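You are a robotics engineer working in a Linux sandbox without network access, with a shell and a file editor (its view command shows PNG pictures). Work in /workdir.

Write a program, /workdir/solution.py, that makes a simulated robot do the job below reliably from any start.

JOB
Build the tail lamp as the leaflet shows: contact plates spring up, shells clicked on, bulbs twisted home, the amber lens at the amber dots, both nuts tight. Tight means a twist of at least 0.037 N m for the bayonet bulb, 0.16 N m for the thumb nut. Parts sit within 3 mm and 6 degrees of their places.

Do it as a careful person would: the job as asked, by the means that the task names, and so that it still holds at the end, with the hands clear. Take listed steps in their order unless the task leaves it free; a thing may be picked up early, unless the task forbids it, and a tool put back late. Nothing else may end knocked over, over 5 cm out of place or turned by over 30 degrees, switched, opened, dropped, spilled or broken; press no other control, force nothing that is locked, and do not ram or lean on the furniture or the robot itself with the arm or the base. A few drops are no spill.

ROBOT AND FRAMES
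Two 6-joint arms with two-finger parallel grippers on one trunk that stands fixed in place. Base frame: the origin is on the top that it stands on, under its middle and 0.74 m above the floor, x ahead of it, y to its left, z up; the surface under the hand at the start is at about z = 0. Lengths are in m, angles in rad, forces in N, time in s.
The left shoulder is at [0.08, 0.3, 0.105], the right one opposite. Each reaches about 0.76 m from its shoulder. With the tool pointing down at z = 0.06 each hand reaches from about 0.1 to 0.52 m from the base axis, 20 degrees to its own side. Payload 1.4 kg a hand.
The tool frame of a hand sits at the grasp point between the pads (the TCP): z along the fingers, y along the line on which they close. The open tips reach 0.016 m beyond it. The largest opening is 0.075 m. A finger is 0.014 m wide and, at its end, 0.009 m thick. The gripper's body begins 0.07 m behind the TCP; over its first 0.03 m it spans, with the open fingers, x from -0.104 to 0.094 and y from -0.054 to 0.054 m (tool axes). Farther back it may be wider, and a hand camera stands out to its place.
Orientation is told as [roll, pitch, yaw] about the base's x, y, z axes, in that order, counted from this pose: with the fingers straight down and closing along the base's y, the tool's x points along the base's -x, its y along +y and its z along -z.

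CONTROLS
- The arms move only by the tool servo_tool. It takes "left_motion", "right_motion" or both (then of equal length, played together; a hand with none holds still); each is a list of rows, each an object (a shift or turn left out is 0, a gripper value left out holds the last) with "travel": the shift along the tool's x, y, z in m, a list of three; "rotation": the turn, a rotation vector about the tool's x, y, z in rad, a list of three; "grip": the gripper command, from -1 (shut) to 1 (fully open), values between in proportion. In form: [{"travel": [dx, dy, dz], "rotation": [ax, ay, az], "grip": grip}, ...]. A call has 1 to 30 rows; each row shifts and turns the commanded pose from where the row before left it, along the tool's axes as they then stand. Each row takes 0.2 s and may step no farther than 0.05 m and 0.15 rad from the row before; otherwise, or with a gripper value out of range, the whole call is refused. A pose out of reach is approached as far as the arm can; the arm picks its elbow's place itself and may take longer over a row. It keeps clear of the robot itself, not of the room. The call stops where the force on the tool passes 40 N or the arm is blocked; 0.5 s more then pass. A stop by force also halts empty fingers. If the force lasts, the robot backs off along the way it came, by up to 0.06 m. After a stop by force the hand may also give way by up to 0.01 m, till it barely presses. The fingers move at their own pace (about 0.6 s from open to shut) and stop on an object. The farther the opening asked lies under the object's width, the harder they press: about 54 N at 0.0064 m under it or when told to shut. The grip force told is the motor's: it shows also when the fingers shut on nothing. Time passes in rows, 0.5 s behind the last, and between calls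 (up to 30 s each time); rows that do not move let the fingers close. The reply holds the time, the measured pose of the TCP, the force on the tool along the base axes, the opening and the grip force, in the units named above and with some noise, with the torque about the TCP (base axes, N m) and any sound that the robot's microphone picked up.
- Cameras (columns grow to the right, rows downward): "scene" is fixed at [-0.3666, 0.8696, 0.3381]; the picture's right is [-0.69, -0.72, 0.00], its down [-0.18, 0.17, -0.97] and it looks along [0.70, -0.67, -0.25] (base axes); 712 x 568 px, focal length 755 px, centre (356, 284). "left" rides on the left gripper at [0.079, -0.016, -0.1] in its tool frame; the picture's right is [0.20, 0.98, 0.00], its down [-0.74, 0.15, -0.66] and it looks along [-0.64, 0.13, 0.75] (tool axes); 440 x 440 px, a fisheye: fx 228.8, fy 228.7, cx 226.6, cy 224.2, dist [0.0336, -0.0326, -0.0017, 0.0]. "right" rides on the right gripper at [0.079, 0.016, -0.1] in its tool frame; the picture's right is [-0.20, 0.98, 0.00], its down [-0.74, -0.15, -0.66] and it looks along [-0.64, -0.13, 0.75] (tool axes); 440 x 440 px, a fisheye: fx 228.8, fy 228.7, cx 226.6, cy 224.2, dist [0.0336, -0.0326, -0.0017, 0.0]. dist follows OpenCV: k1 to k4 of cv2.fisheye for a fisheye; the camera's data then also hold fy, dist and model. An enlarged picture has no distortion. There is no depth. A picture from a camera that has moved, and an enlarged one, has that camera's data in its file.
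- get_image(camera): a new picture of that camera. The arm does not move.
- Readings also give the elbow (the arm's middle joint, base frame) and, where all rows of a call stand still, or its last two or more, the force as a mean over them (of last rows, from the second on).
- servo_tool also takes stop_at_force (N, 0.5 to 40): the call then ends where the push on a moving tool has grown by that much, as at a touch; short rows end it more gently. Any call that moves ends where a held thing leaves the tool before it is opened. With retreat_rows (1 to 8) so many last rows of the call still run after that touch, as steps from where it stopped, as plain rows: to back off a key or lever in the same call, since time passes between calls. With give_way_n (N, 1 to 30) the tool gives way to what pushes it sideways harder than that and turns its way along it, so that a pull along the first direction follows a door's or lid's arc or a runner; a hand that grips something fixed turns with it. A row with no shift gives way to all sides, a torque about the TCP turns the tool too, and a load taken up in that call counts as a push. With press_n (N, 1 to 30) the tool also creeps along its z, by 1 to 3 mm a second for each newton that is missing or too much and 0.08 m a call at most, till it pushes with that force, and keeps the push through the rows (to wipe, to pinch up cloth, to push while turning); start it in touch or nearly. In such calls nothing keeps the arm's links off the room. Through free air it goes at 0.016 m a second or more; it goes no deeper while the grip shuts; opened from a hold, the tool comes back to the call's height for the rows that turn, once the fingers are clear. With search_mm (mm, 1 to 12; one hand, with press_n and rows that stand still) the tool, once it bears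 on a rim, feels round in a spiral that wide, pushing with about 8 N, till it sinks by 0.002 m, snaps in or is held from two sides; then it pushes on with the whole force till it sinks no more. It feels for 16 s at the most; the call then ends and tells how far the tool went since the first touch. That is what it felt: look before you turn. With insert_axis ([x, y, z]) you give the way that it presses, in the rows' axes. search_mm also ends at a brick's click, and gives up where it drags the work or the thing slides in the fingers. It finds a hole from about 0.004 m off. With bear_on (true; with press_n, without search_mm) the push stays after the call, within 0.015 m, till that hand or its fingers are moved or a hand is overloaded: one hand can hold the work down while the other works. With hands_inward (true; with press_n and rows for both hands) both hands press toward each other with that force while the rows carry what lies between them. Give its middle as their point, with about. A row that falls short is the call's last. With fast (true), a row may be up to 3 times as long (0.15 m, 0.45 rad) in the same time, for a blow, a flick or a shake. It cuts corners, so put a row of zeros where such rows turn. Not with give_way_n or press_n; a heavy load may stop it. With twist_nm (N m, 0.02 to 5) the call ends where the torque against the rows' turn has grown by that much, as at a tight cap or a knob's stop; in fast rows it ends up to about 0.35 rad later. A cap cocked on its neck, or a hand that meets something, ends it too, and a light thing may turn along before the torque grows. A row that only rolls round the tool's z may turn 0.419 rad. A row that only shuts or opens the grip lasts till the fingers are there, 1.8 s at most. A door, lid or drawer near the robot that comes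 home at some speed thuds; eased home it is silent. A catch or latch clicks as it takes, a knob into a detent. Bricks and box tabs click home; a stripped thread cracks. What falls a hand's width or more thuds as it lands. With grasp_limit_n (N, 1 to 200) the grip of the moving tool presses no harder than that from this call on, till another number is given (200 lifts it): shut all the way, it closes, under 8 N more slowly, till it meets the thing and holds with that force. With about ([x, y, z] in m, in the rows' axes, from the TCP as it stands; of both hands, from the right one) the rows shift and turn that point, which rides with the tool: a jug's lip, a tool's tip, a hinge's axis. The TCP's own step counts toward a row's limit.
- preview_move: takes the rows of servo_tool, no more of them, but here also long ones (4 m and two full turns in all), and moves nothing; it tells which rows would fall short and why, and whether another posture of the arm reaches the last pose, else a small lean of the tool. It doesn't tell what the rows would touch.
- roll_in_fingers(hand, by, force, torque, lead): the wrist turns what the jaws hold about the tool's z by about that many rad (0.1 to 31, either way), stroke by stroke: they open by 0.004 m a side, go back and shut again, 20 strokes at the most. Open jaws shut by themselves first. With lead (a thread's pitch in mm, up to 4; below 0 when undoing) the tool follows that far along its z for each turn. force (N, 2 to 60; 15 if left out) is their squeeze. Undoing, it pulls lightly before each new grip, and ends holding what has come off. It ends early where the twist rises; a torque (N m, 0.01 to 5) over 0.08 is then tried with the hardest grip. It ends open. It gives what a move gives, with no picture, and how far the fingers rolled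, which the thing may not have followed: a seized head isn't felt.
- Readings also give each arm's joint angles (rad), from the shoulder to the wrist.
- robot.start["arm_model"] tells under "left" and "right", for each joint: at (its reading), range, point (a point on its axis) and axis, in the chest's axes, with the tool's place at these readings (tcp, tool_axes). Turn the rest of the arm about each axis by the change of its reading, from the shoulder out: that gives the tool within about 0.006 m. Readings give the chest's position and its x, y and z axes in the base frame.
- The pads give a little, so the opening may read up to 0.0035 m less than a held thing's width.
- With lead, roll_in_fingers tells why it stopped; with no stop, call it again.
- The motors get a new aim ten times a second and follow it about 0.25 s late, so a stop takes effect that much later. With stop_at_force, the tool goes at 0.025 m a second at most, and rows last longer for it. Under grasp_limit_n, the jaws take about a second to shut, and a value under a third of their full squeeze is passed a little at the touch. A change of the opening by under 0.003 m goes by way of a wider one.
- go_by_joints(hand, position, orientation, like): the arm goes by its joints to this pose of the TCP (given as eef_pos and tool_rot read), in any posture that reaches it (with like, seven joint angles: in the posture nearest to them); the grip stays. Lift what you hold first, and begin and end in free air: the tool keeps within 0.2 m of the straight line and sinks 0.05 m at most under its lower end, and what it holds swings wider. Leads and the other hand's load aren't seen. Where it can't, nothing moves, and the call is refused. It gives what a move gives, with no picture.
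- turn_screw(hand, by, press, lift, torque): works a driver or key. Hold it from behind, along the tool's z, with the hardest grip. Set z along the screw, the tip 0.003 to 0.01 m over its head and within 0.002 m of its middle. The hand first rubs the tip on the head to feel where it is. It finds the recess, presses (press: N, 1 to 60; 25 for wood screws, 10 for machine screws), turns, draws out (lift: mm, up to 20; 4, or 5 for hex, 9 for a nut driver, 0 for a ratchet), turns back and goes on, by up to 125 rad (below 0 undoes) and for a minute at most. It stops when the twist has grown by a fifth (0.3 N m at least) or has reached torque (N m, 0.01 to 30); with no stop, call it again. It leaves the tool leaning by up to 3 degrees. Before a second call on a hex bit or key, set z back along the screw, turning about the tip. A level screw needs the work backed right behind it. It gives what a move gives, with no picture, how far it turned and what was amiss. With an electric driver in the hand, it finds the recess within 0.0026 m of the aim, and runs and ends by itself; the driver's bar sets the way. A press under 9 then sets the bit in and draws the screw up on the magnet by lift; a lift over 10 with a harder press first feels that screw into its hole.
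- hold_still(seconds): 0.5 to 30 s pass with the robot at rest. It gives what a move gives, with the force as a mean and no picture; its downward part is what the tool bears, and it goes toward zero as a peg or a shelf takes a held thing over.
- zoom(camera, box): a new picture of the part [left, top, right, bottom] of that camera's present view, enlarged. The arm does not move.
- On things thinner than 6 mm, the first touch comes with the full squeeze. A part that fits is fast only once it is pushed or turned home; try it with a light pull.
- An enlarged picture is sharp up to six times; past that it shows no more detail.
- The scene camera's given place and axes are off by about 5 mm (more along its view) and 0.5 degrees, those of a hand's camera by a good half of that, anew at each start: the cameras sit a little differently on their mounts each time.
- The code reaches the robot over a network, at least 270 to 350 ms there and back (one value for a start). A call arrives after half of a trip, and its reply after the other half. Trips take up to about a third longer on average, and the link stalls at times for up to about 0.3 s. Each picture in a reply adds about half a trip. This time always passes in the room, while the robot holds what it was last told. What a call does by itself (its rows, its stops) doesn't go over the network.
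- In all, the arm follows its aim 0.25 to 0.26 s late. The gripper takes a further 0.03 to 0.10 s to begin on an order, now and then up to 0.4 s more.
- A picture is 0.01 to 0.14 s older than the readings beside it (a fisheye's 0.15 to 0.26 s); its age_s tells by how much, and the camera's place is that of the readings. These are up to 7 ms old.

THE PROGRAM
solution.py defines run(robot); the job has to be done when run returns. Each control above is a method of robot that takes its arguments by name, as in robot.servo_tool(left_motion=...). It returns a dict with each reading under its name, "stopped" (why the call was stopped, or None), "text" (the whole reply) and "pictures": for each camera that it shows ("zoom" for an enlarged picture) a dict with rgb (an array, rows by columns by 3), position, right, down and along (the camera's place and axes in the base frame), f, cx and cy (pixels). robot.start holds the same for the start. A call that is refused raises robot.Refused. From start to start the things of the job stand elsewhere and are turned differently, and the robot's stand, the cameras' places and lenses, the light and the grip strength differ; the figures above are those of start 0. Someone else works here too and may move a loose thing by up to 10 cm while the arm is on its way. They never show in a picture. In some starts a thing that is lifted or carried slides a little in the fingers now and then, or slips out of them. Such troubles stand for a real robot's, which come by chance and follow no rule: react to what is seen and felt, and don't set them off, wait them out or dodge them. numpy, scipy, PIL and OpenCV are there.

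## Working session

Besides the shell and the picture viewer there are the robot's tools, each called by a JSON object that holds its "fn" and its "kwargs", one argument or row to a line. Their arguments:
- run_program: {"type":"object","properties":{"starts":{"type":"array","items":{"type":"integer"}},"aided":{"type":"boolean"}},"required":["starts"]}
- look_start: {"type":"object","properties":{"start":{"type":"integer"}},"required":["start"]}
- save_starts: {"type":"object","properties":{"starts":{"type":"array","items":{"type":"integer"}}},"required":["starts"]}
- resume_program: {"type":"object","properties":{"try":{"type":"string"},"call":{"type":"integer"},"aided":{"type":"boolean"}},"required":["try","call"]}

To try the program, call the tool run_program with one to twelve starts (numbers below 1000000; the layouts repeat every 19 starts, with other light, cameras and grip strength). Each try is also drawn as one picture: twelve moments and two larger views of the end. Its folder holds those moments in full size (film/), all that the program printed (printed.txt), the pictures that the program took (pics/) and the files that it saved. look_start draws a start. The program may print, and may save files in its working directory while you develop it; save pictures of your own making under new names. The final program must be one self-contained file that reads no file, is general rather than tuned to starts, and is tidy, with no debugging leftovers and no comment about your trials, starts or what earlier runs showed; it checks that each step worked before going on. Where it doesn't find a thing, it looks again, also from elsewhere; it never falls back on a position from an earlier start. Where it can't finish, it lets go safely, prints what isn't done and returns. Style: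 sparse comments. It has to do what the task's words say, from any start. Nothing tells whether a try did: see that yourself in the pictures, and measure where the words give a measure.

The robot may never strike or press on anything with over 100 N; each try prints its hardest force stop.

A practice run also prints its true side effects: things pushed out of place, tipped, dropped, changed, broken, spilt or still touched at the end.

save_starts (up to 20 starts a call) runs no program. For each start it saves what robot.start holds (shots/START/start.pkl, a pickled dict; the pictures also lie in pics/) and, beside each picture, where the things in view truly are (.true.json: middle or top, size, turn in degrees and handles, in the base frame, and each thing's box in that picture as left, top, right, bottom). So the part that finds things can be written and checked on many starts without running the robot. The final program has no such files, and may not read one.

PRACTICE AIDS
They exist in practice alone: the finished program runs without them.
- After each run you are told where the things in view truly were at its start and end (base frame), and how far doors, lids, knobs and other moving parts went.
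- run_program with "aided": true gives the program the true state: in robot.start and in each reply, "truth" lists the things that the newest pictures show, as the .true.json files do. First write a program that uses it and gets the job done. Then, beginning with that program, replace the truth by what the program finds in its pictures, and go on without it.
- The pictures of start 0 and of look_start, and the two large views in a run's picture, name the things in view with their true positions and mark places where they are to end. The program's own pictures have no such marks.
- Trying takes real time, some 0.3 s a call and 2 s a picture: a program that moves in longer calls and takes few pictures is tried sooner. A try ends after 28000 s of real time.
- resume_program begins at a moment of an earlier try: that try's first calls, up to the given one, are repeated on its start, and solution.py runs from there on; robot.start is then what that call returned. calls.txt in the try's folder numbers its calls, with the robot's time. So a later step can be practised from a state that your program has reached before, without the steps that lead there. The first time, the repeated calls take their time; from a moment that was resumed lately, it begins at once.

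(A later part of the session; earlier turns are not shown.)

{"fn": "run_program", "kwargs": {
  "starts": [118,120,125,127,128,129,130,138,141,142,143,150]
}}

```text
start 118: the program ran to its end; ended at 1527 s after 588 calls; force stops 0; side effects: none; picture: runs/042_start118/film.png
truly, at the start (base frame, m): bulb contact plate middle [0.194, 0.548, 0.021], turned 135.0 degrees; bulb contact plate middle [0.123, 0.532, 0.007], turned -55.0 degrees; bulb contact plate middle [0.214, 0.399, 0.007], turned 65.0 degrees; amber lens middle [0.389, 0.494, 0.031], turned 57.0 degrees; red lens middle [0.441, 0.659, 0.031], turned -91.0 degrees; white lens middle [0.526, 0.503, 0.031], turned -170.0 degrees; bezel middle [0.434, -0.07, 0.017], turned -92.0 degrees; socket shell middle [0.118, 0.648, 0.017], turned 129.0 degrees; bayonet bulb middle [0.117, 0.124, 0.019], turned -7.0 degrees; bayonet bulb middle [0.21, -0.025, 0.024], turned 90.0 degrees; socket shell middle [0.398, 0.391, 0.017], turned 2.0 degrees; bayonet bulb middle [0.124, 0.029, 0.019], turned 172.0 degrees; thumb nut middle [0.423, 0.105, 0.008], turned 151.0 degrees; thumb nut middle [0.314, -0.086, 0.008], turned 43.0 degrees; plate board middle [0.193, 0.519, 0.009], turned -91.0 degrees; taped shell carton middle [0.605, -0.27, 0.043], turned -95.0 degrees
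truly, at the end (base frame, m): amber lens middle [0.31, 0.315, 0.047], turned 10.0 degrees; red lens middle [0.31, 0.249, 0.047], turned -169.0 degrees; white lens middle [0.309, 0.183, 0.047], turned -54.0 degrees; bezel middle [0.31, 0.248, 0.026], turned -90.0 degrees; thumb nut middle [0.311, 0.374, 0.036], turned 18.0 degrees; thumb nut middle [0.309, 0.124, 0.036], turned -162.0 degrees; plate board middle [0.193, 0.519, 0.009], turned -92.0 degrees; bulb block middle [0.21, -0.027, 0.009], turned -90.0 degrees; tail lamp back middle [0.31, 0.249, 0.022], turned -90.0 degrees; bezel rest middle [0.433, -0.07, 0.007], turned -92.0 degrees; taped shell carton middle [0.605, -0.27, 0.043], turned -95.0 degrees
The tail lamp is built.

start 120: the program ran to its end; ended at 1463 s after 596 calls; force stops 0; side effects: none; picture: runs/042_start120/film.png
truly, at the start (base frame, m): bulb contact plate middle [0.122, 0.55, 0.007], turned -87.0 degrees; bulb contact plate middle [0.123, 0.464, 0.007], turned 7.0 degrees; bulb contact plate middle [0.144, 0.397, 0.007], turned 163.0 degrees; amber lens middle [0.424, 0.316, 0.031], turned -81.0 degrees; red lens middle [0.334, 0.694, 0.031], turned 61.0 degrees; white lens middle [0.421, 0.489, 0.031], turned 13.0 degrees; bezel middle [0.41, -0.123, 0.017], turned -77.0 degrees; socket shell middle [0.31, 0.617, 0.017], turned -95.0 degrees; bayonet bulb middle [0.25, 0.076, 0.019], turned 139.0 degrees; socket shell middle [0.338, 0.533, 0.017], turned 96.0 degrees; bayonet bulb middle [0.144, -0.033, 0.019], turned 159.0 degrees; socket shell middle [0.343, 0.427, 0.017], turned -136.0 degrees; bayonet bulb middle [0.099, 0.048, 0.019], turned 17.0 degrees; thumb nut middle [0.284, -0.013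, 0.008], turned -36.0 degrees; thumb nut middle [0.278, -0.107, 0.008], turned 84.0 degrees; bezel rest middle [0.41, -0.123, 0.007], turned -77.0 degrees
truly, at the end (base frame, m): amber lens middle [0.311, 0.266, 0.047], turned -81.0 degrees; red lens middle [0.31, 0.2, 0.047], turned -59.0 degrees; white lens middle [0.31, 0.134, 0.047], turned -152.0 degrees; bezel middle [0.31, 0.2, 0.026], turned -90.0 degrees; thumb nut middle [0.311, 0.325, 0.036], turned 125.0 degrees; thumb nut middle [0.31, 0.075, 0.036], turned 43.0 degrees; plate board middle [0.21, 0.49, 0.009], turned -90.0 degrees; bulb block middle [0.21, -0.075, 0.009], turned -90.0 degrees; bezel rest middle [0.41, -0.123, 0.007], turned -77.0 degrees; tail lamp back middle [0.31, 0.2, 0.022], turned -90.0 degrees; taped shell carton middle [0.605, -0.32, 0.043], turned -95.0 degrees
The tail lamp is built.

start 125: the program ran to its end; ended at 2212 s after 843 calls; force stops 0; side effects: none; picture: runs/042_start125/film.png
truly, at the start (base frame, m): bulb contact plate middle [0.139, -0.055, 0.017], turned -172.0 degrees; bulb contact plate middle [0.201, 0.015, 0.007], turned 36.0 degrees; bulb contact plate middle [0.211, -0.096, 0.007], turned -55.0 degrees; amber lens middle [0.472, -0.043, 0.031], turned -132.0 degrees; red lens middle [0.469, 0.195, 0.031], turned -5.0 degrees; white lens middle [0.483, 0.097, 0.031], turned -122.0 degrees; bezel middle [0.468, -0.595, 0.017], turned -94.0 degrees; socket shell middle [0.303, 0.012, 0.017], turned 64.0 degrees; bayonet bulb middle [0.341, -0.588, 0.019], turned -42.0 degrees; socket shell middle [0.385, -0.006, 0.017], turned -62.0 degrees; bayonet bulb middle [0.099, -0.496, 0.019], turned 55.0 degrees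; socket shell middle [0.252, -0.202, 0.017], turned 130.0 degrees; bayonet bulb middle [0.275, -0.725, 0.019], turned -28.0 degrees; thumb nut middle [0.361, -0.534, 0.008], turned 152.0 degrees; thumb nut middle [0.398, -0.683, 0.008], turned 87.0 degrees; bulb block middle [0.26, -0.575, 0.009], turned -90.0 degrees
truly, at the end (base frame, m): amber lens middle [0.361, -0.235, 0.047], turned -120.0 degrees; red lens middle [0.36, -0.301, 0.047], turned -154.0 degrees; white lens middle [0.36, -0.367, 0.047], turned 149.0 degrees; bezel middle [0.36, -0.302, 0.026], turned 90.0 degrees; thumb nut middle [0.361, -0.176, 0.036], turned -75.0 degrees; thumb nut middle [0.361, -0.426, 0.036], turned 25.0 degrees; bulb block middle [0.26, -0.575, 0.009], turned -90.0 degrees; tail lamp back middle [0.361, -0.301, 0.022], turned -90.0 degrees; plate board middle [0.135, -0.125, 0.009], turned -81.0 degrees; bezel rest middle [0.468, -0.595, 0.007], turned -94.0 degrees; taped lens carton middle [0.645, 0.2, 0.065], turned -87.0 degrees
The tail lamp is built.

start 127: the program ran to its end; ended at 1585 s after 641 calls; force stops 0; side effects: none; picture: runs/042_start127/film.png
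truly, at the start (base frame, m): bulb contact plate middle [0.167, 0.046, 0.007], turned 2.0 degrees; bulb contact plate middle [0.186, 0.003, 0.007], turned -86.0 degrees; bulb contact plate middle [0.195, -0.076, 0.007], turned 170.0 degrees; amber lens middle [0.458, -0.097, 0.031], turned -1.0 degrees; red lens middle [0.446, 0.08, 0.031], turned 173.0 degrees; white lens middle [0.55, 0.007, 0.031], turned 58.0 degrees; bezel middle [0.431, -0.652, 0.017], turned -89.0 degrees; socket shell middle [0.408, -0.018, 0.017], turned 12.0 degrees; bayonet bulb middle [0.277, -0.527, 0.019], turned 169.0 degrees; socket shell middle [0.215, -0.176, 0.017], turned 66.0 degrees; bayonet bulb middle [0.172, -0.442, 0.024], turned 114.0 degrees; socket shell middle [0.215, -0.281, 0.017], turned 0.0 degrees; bayonet bulb middle [0.211, -0.663, 0.019], turned -58.0 degrees; thumb nut middle [0.33, -0.512, 0.008], turned -160.0 degrees; thumb nut middle [0.283, -0.631, 0.008], turned -77.0 degrees; tail lamp back middle [0.36, -0.3, 0.022], turned -90.0 degrees
truly, at the end (base frame, m): amber lens middle [0.36, -0.235, 0.047], turned -2.0 degrees; red lens middle [0.36, -0.301, 0.047], turned 36.0 degrees; white lens middle [0.36, -0.367, 0.047], turned -33.0 degrees; bezel middle [0.36, -0.301, 0.026], turned 89.0 degrees; thumb nut middle [0.361, -0.175, 0.036], turned 17.0 degrees; thumb nut middle [0.359, -0.425, 0.036], turned -41.0 degrees; bulb block middle [0.173, -0.444, 0.009], turned -66.0 degrees; tail lamp back middle [0.36, -0.3, 0.022], turned -90.0 degrees; plate board middle [0.26, -0.01, 0.009], turned -90.0 degrees; bezel rest middle [0.432, -0.652, 0.007], turned -89.0 degrees; taped lens carton middle [0.645, 0.2, 0.065], turned -87.0 degrees
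The tail lamp is built.

start 128: the program ran to its end; ended at 1776 s after 707 calls; force stops 0; side effects: none; picture: runs/042_start128/film.png
truly, at the start (base frame, m): bulb contact plate middle [0.15, 0.106, 0.007], turned 177.0 degrees; bulb contact plate middle [0.248, 0.078, 0.007], turned -115.0 degrees; bulb contact plate middle [0.224, -0.068, 0.007], turned 79.0 degrees; amber lens middle [0.479, 0.007, 0.031], turned -18.0 degrees; red lens middle [0.474, 0.198, 0.031], turned 90.0 degrees; white lens middle [0.455, 0.121, 0.031], turned -98.0 degrees; bezel middle [0.449, -0.548, 0.017], turned -92.0 degrees; socket shell middle [0.274, 0.205, 0.017], turned 83.0 degrees; bayonet bulb middle [0.217, -0.358, 0.019], turned 172.0 degrees; socket shell middle [0.376, 0.102, 0.017], turned -19.0 degrees; bayonet bulb middle [0.108, -0.447, 0.019], turned -57.0 degrees; socket shell middle [0.405, 0.021, 0.017], turned 90.0 degrees; bayonet bulb middle [0.292, -0.628, 0.019], turned 105.0 degrees; thumb nut middle [0.481, -0.275, 0.008], turned -117.0 degrees; thumb nut middle [0.368, -0.501, 0.008], turned -169.0 degrees; tail lamp back middle [0.36, -0.2, 0.022], turned -90.0 degrees
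truly, at the end (base frame, m): amber lens middle [0.36, -0.134, 0.047], turned -19.0 degrees; red lens middle [0.36, -0.2, 0.047], turned 166.0 degrees; white lens middle [0.36, -0.266, 0.047], turned -71.0 degrees; bezel middle [0.359, -0.201, 0.026], turned -90.0 degrees; thumb nut middle [0.361, -0.075, 0.036], turned 149.0 degrees; thumb nut middle [0.359, -0.325, 0.036], turned -135.0 degrees; bulb block middle [0.26, -0.475, 0.009], turned -90.0 degrees; plate board middle [0.195, 0.094, 0.009], turned -58.0 degrees; bezel rest middle [0.449, -0.548, 0.007], turned -92.0 degrees; tail lamp back middle [0.36, -0.2, 0.022], turned -90.0 degrees; taped lens carton middle [0.645, 0.3, 0.065], turned -87.0 degrees
The tail lamp is built.

start 129: the program ran to its end; ended at 1769 s after 726 calls; force stops 0; side effects: none; picture: runs/042_start129/film.png
truly, at the start (base frame, m): bulb contact plate middle [0.161, 0.442, 0.007], turned 119.0 degrees; bulb contact plate middle [0.194, 0.331, 0.025], turned -166.0 degrees; bulb contact plate middle [0.167, 0.244, 0.007], turned -20.0 degrees; amber lens middle [0.482, 0.285, 0.031], turned 103.0 degrees; red lens middle [0.371, 0.597, 0.031], turned -73.0 degrees; white lens middle [0.439, 0.441, 0.031], turned 36.0 degrees; bezel middle [0.429, -0.258, 0.017], turned -93.0 degrees; socket shell middle [0.285, 0.516, 0.017], turned 144.0 degrees; bayonet bulb middle [0.158, -0.168, 0.019], turned 161.0 degrees; socket shell middle [0.441, 0.363, 0.017], turned -129.0 degrees; bayonet bulb middle [0.259, -0.129, 0.019], turned -96.0 degrees; socket shell middle [0.348, 0.314, 0.017], turned -5.0 degrees; bayonet bulb middle [0.266, -0.231, 0.019], turned -123.0 degrees; thumb nut middle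 [0.179, -0.051, 0.008], turned 82.0 degrees; thumb nut middle [0.243, -0.309, 0.008], turned -125.0 degrees; bezel rest middle [0.429, -0.258, 0.007], turned -93.0 degrees
truly, at the end (base frame, m): amber lens middle [0.361, 0.166, 0.047], turned 118.0 degrees; red lens middle [0.361, 0.1, 0.047], turned 160.0 degrees; white lens middle [0.361, 0.034, 0.047], turned -67.0 degrees; bezel middle [0.361, 0.101, 0.026], turned -90.0 degrees; thumb nut middle [0.361, 0.225, 0.036], turned -170.0 degrees; thumb nut middle [0.36, -0.025, 0.036], turned -119.0 degrees; plate board middle [0.194, 0.331, 0.009], turned -96.0 degrees; bezel rest middle [0.43, -0.258, 0.007], turned -93.0 degrees; bulb block middle [0.234, -0.12, 0.009], turned -93.0 degrees; taped shell carton middle [0.655, -0.42, 0.043], turned -95.0 degrees; tail lamp back middle [0.361, 0.1, 0.022], turned -90.0 degrees
The tail lamp is built.

start 130: the program ran to its end; ended at 1563 s after 628 calls; force stops 0; side effects: none; picture: runs/042_start130/film.png
truly, at the start (base frame, m): bulb contact plate middle [0.107, 0.52, 0.007], turned -84.0 degrees; bulb contact plate middle [0.151, 0.423, 0.022], turned -13.0 degrees; bulb contact plate middle [0.16, 0.367, 0.007], turned -149.0 degrees; amber lens middle [0.467, 0.261, 0.031], turned -123.0 degrees; red lens middle [0.484, 0.6, 0.031], turned -145.0 degrees; white lens middle [0.473, 0.47, 0.031], turned 122.0 degrees; bezel middle [0.485, -0.095, 0.017], turned -90.0 degrees; socket shell middle [0.329, 0.62, 0.017], turned 49.0 degrees; bayonet bulb middle [0.232, 0.057, 0.019], turned 79.0 degrees; socket shell middle [0.302, 0.492, 0.017], turned 153.0 degrees; bayonet bulb middle [0.195, -0.038, 0.019], turned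 -159.0 degrees; socket shell middle [0.229, 0.415, 0.017], turned 152.0 degrees; bayonet bulb middle [0.135, -0.048, 0.019], turned -30.0 degrees; thumb nut middle [0.337, -0.006, 0.008], turned -140.0 degrees; thumb nut middle [0.377, -0.126, 0.008], turned -51.0 degrees; plate board middle [0.119, 0.445, 0.009], turned -52.0 degrees
truly, at the end (base frame, m): amber lens middle [0.361, 0.266, 0.047], turned 74.0 degrees; red lens middle [0.36, 0.2, 0.047], turned 127.0 degrees; white lens middle [0.36, 0.133, 0.047], turned -57.0 degrees; bezel middle [0.36, 0.199, 0.026], turned -90.0 degrees; thumb nut middle [0.361, 0.324, 0.036], turned 47.0 degrees; thumb nut middle [0.36, 0.074, 0.036], turned -95.0 degrees; plate board middle [0.116, 0.442, 0.009], turned -53.0 degrees; bulb block middle [0.26, -0.075, 0.009], turned -90.0 degrees; bezel rest middle [0.485, -0.095, 0.007], turned -90.0 degrees; tail lamp back middle [0.36, 0.199, 0.022], turned -90.0 degrees; taped shell carton middle [0.655, -0.32, 0.043], turned -95.0 degrees
The tail lamp is built.

start 138: the program ran to its end; ended at 1902 s after 748 calls; force stops 0; side effects: none; picture: runs/042_start138/film.png
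truly, at the start (base frame, m): bulb contact plate middle [0.191, 0.348, 0.025], turned -69.0 degrees; bulb contact plate middle [0.207, 0.41, 0.007], turned -20.0 degrees; bulb contact plate middle [0.246, 0.286, 0.005], turned 160.0 degrees; amber lens middle [0.473, 0.315, 0.031], turned 140.0 degrees; red lens middle [0.598, 0.416, 0.031], turned -177.0 degrees; white lens middle [0.281, 0.415, 0.031], turned -10.0 degrees; bezel middle [0.476, -0.149, 0.017], turned -91.0 degrees; socket shell middle [0.468, 0.465, 0.017], turned 135.0 degrees; bayonet bulb middle [0.074, -0.058, 0.019], turned -13.0 degrees; socket shell middle [0.374, 0.376, 0.017], turned 94.0 degrees; bayonet bulb middle [0.211, -0.055, 0.019], turned -6.0 degrees; socket shell middle [0.334, 0.309, 0.017], turned 37.0 degrees; bayonet bulb middle [0.182, -0.191, 0.019], turned 66.0 degrees; thumb nut middle [0.257, 0.009, 0.008], turned -126.0 degrees; thumb nut middle [0.404, -0.174, 0.008], turned -163.0 degrees; bezel rest middle [0.476, -0.149, 0.007], turned -91.0 degrees
truly, at the end (base frame, m): amber lens middle [0.361, 0.166, 0.047], turned 96.0 degrees; red lens middle [0.36, 0.099, 0.047], turned 123.0 degrees; white lens middle [0.36, 0.033, 0.047], turned -84.0 degrees; bezel middle [0.361, 0.099, 0.026], turned -90.0 degrees; thumb nut middle [0.361, 0.224, 0.036], turned 38.0 degrees; thumb nut middle [0.36, -0.026, 0.036], turned 156.0 degrees; plate board middle [0.196, 0.3, 0.009], turned -84.0 degrees; bulb block middle [0.26, -0.175, 0.009], turned -90.0 degrees; bezel rest middle [0.477, -0.149, 0.007], turned -91.0 degrees; taped shell carton middle [0.655, -0.42, 0.043], turned -95.0 degrees
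The tail lamp is built.

start 141: the program ran to its end; ended at 1838 s after 715 calls; force stops 0; side effects: none; picture: runs/042_start141/film.png
truly, at the start (base frame, m): bulb contact plate middle [0.253, 0.395, 0.008], turned 66.0 degrees; bulb contact plate middle [0.193, 0.299, 0.007], turned -34.0 degrees; bulb contact plate middle [0.28, 0.182, 0.007], turned 26.0 degrees; amber lens middle [0.437, 0.219, 0.031], turned 136.0 degrees; red lens middle [0.465, 0.417, 0.031], turned -100.0 degrees; white lens middle [0.44, 0.339, 0.031], turned 105.0 degrees; bezel middle [0.486, -0.251, 0.017], turned -88.0 degrees; socket shell middle [0.353, 0.353, 0.017], turned 82.0 degrees; bayonet bulb middle [0.223, -0.144, 0.019], turned -94.0 degrees; socket shell middle [0.216, 0.147, 0.017], turned 60.0 degrees; bayonet bulb middle [0.339, -0.217, 0.019], turned 16.0 degrees; socket shell middle [0.34, 0.252, 0.017], turned 49.0 degrees; bayonet bulb middle [0.222, -0.447, 0.019], turned -34.0 degrees; thumb nut middle [0.383, -0.331, 0.008], turned -19.0 degrees; thumb nut middle [0.378, -0.265, 0.008], turned -159.0 degrees; bezel rest middle [0.486, -0.251, 0.007], turned -88.0 degrees
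truly, at the end (base frame, m): amber lens middle [0.36, 0.066, 0.047], turned 60.0 degrees; red lens middle [0.36, 0.001, 0.047], turned -161.0 degrees; white lens middle [0.36, -0.065, 0.047], turned 34.0 degrees; bezel middle [0.36, 0.0, 0.026], turned -91.0 degrees; thumb nut middle [0.36, -0.125, 0.036], turned -22.0 degrees; thumb nut middle [0.36, 0.125, 0.036], turned 61.0 degrees; bulb block middle [0.26, -0.275, 0.009], turned -90.0 degrees; plate board middle [0.262, 0.292, 0.009], turned -100.0 degrees; bezel rest middle [0.485, -0.251, 0.007], turned -88.0 degrees
The tail lamp is built.

start 142: the program ran to its end; ended at 1725 s after 695 calls; force stops 0; side effects: none; picture: runs/042_start142/film.png
truly, at the start (base frame, m): bulb contact plate middle [0.129, 0.181, 0.012], turned 23.0 degrees; bulb contact plate middle [0.21, 0.212, 0.007], turned 45.0 degrees; bulb contact plate middle [0.159, 0.018, 0.012], turned 70.0 degrees; amber lens middle [0.392, 0.191, 0.031], turned -174.0 degrees; red lens middle [0.476, 0.328, 0.031], turned -81.0 degrees; white lens middle [0.394, 0.282, 0.031], turned 122.0 degrees; bezel middle [0.465, -0.411, 0.017], turned -75.0 degrees; socket shell middle [0.221, 0.38, 0.017], turned 165.0 degrees; bayonet bulb middle [0.203, -0.287, 0.019], turned -71.0 degrees; socket shell middle [0.273, 0.196, 0.017], turned -151.0 degrees; socket shell middle [0.237, 0.083, 0.017], turned 104.0 degrees; bayonet bulb middle [0.33, -0.401, 0.019], turned 166.0 degrees; thumb nut middle [0.263, -0.256, 0.008], turned 92.0 degrees; thumb nut middle [0.354, -0.496, 0.008], turned 30.0 degrees; bezel rest middle [0.465, -0.411, 0.007], turned -75.0 degrees; bulb block middle [0.26, -0.375, 0.009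], turned -90.0 degrees
truly, at the end (base frame, m): amber lens middle [0.36, -0.033, 0.047], turned 160.0 degrees; red lens middle [0.36, -0.099, 0.047], turned -152.0 degrees; white lens middle [0.36, -0.165, 0.047], turned 81.0 degrees; bezel middle [0.359, -0.099, 0.026], turned 90.0 degrees; thumb nut middle [0.361, 0.025, 0.036], turned -132.0 degrees; thumb nut middle [0.359, -0.225, 0.036], turned 63.0 degrees; bulb block middle [0.26, -0.375, 0.009], turned -90.0 degrees; plate board middle [0.153, 0.1, 0.009], turned -80.0 degrees; bezel rest middle [0.465, -0.411, 0.007], turned -75.0 degrees; taped lens carton middle [0.645, 0.4, 0.065], turned -87.0 degrees
The tail lamp is built.

start 143: the program ran to its end; ended at 1770 s after 739 calls; force stops 0; side effects: none; picture: runs/042_start143/film.png
truly, at the start (base frame, m): bulb contact plate middle [0.218, 0.486, 0.007], turned -141.0 degrees; bulb contact plate middle [0.193, 0.389, 0.012], turned 158.0 degrees; bulb contact plate middle [0.133, 0.267, 0.017], turned -66.0 degrees; amber lens middle [0.473, 0.27, 0.031], turned 59.0 degrees; red lens middle [0.474, 0.567, 0.031], turned 97.0 degrees; white lens middle [0.575, 0.405, 0.031], turned -66.0 degrees; bezel middle [0.434, -0.237, 0.017], turned -100.0 degrees; socket shell middle [0.243, 0.382, 0.017], turned -98.0 degrees; bayonet bulb middle [0.19, 0.02, 0.019], turned -152.0 degrees; socket shell middle [0.332, 0.463, 0.017], turned 31.0 degrees; bayonet bulb middle [0.189, -0.129, 0.019], turned -172.0 degrees; socket shell middle [0.363, 0.335, 0.017], turned -72.0 degrees; bayonet bulb middle [0.303, -0.275, 0.019], turned -149.0 degrees; thumb nut middle [0.235, -0.064, 0.008], turned -119.0 degrees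; thumb nut middle [0.312, -0.183, 0.008], turned 19.0 degrees; bezel rest middle [0.434, -0.237, 0.007], turned -100.0 degrees
truly, at the end (base frame, m): amber lens middle [0.361, 0.166, 0.047], turned 21.0 degrees; red lens middle [0.36, 0.1, 0.047], turned 15.0 degrees; white lens middle [0.36, 0.034, 0.047], turned 165.0 degrees; bezel middle [0.361, 0.101, 0.026], turned -91.0 degrees; thumb nut middle [0.361, 0.224, 0.036], turned 36.0 degrees; thumb nut middle [0.359, -0.026, 0.036], turned 9.0 degrees; plate board middle [0.153, 0.336, 0.009], turned -97.0 degrees; bulb block middle [0.26, -0.175, 0.009], turned -90.0 degrees; bezel rest middle [0.434, -0.237, 0.007], turned -100.0 degrees; taped shell carton middle [0.655, -0.42, 0.043], turned -95.0 degrees
The tail lamp is built.

start 150: the program ran to its end; ended at 2115 s after 827 calls; force stops 0; side effects: none; picture: runs/042_start150/film.png
truly, at the start (base frame, m): bulb contact plate middle [0.156, 0.516, 0.007], turned -115.0 degrees; bulb contact plate middle [0.15, 0.454, 0.007], turned -29.0 degrees; bulb contact plate middle [0.172, 0.321, 0.007], turned 140.0 degrees; amber lens middle [0.404, 0.351, 0.031], turned -149.0 degrees; red lens middle [0.463, 0.621, 0.031], turned -110.0 degrees; white lens middle [0.41, 0.456, 0.031], turned 75.0 degrees; bezel middle [0.418, -0.094, 0.017], turned -93.0 degrees; socket shell middle [0.386, 0.548, 0.017], turned 74.0 degrees; bayonet bulb middle [0.248, -0.042, 0.009], turned -44.0 degrees; socket shell middle [0.3, 0.485, 0.017], turned 17.0 degrees; bayonet bulb middle [0.067, 0.054, 0.019], turned 155.0 degrees; socket shell middle [0.441, 0.224, 0.017], turned -161.0 degrees; bayonet bulb middle [0.212,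 -0.234, 0.019], turned -165.0 degrees; thumb nut middle [0.333, -0.06, 0.008], turned 170.0 degrees; thumb nut middle [0.317, -0.192, 0.008], turned 172.0 degrees; plate board middle [0.21, 0.44, 0.009], turned -90.0 degrees
truly, at the end (base frame, m): amber lens middle [0.311, 0.217, 0.047], turned 9.0 degrees; red lens middle [0.31, 0.151, 0.047], turned 145.0 degrees; white lens middle [0.31, 0.085, 0.047], turned -126.0 degrees; bezel middle [0.311, 0.152, 0.026], turned -90.0 degrees; thumb nut middle [0.311, 0.276, 0.036], turned 32.0 degrees; thumb nut middle [0.31, 0.026, 0.036], turned 127.0 degrees; plate board middle [0.21, 0.44, 0.009], turned -90.0 degrees; bulb block middle [0.21, -0.126, 0.009], turned -91.0 degrees; bezel rest middle [0.417, -0.094, 0.007], turned -93.0 degrees; taped shell carton middle [0.605, -0.37, 0.043], turned -95.0 degrees; tail lamp back middle [0.31, 0.151, 0.022], turned -90.0 degrees
The tail lamp is built.
```

```bash
cd /workdir; cmp solution.py old/final_042.py && echo same; ls runs/042_start125 runs/042_start125/film; ls runs/042_start125/pics | wc -l; ls runs/042_start125/pics | sed -n 1,8p; sed -n 60,70p runs/042_start125/calls.txt; cat runs/042_start125/printed.txt; cat runs/042_start125/pics/$(ls runs/042_start125/pics | grep zoom.json | head -1)
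```

```text
same
runs/042_start125:
calls.txt
film
film.png
pics
printed.txt
solution.py

runs/042_start125/film:
00_0s.png
01_57s.png
02_118s.png
03_192s.png
04_312s.png
05_509s.png
06_785s.png
07_1029s.png
08_1270s.png
09_1493s.png
10_1849s.png
11_2212s.png
536
000_left.json
000_left.png
000_right.json
000_right.png
000_scene.json
000_scene.png
002_left.json
002_left.png
60 146.3 s servo_tool
61 146.6 s get_image
62 147.4 s zoom
63 150.6 s servo_tool
64 150.9 s get_image
65 151.6 s zoom
66 155.5 s servo_tool
67 157.6 s servo_tool
68 160.9 s servo_tool
69 161.9 s go_by_joints
70 179.4 s servo_tool
The tail lamp is built.
{"position": [0.1437, -0.16, 0.1662], "right": [-0.608, 0.7933, 0.0337], "down": [0.5355, 0.3784, 0.755], "along": [0.5861, 0.4771, -0.6548], "f": 1192.2, "cx": 238.0, "cy": 672.6, "age_s": 0.215}
```

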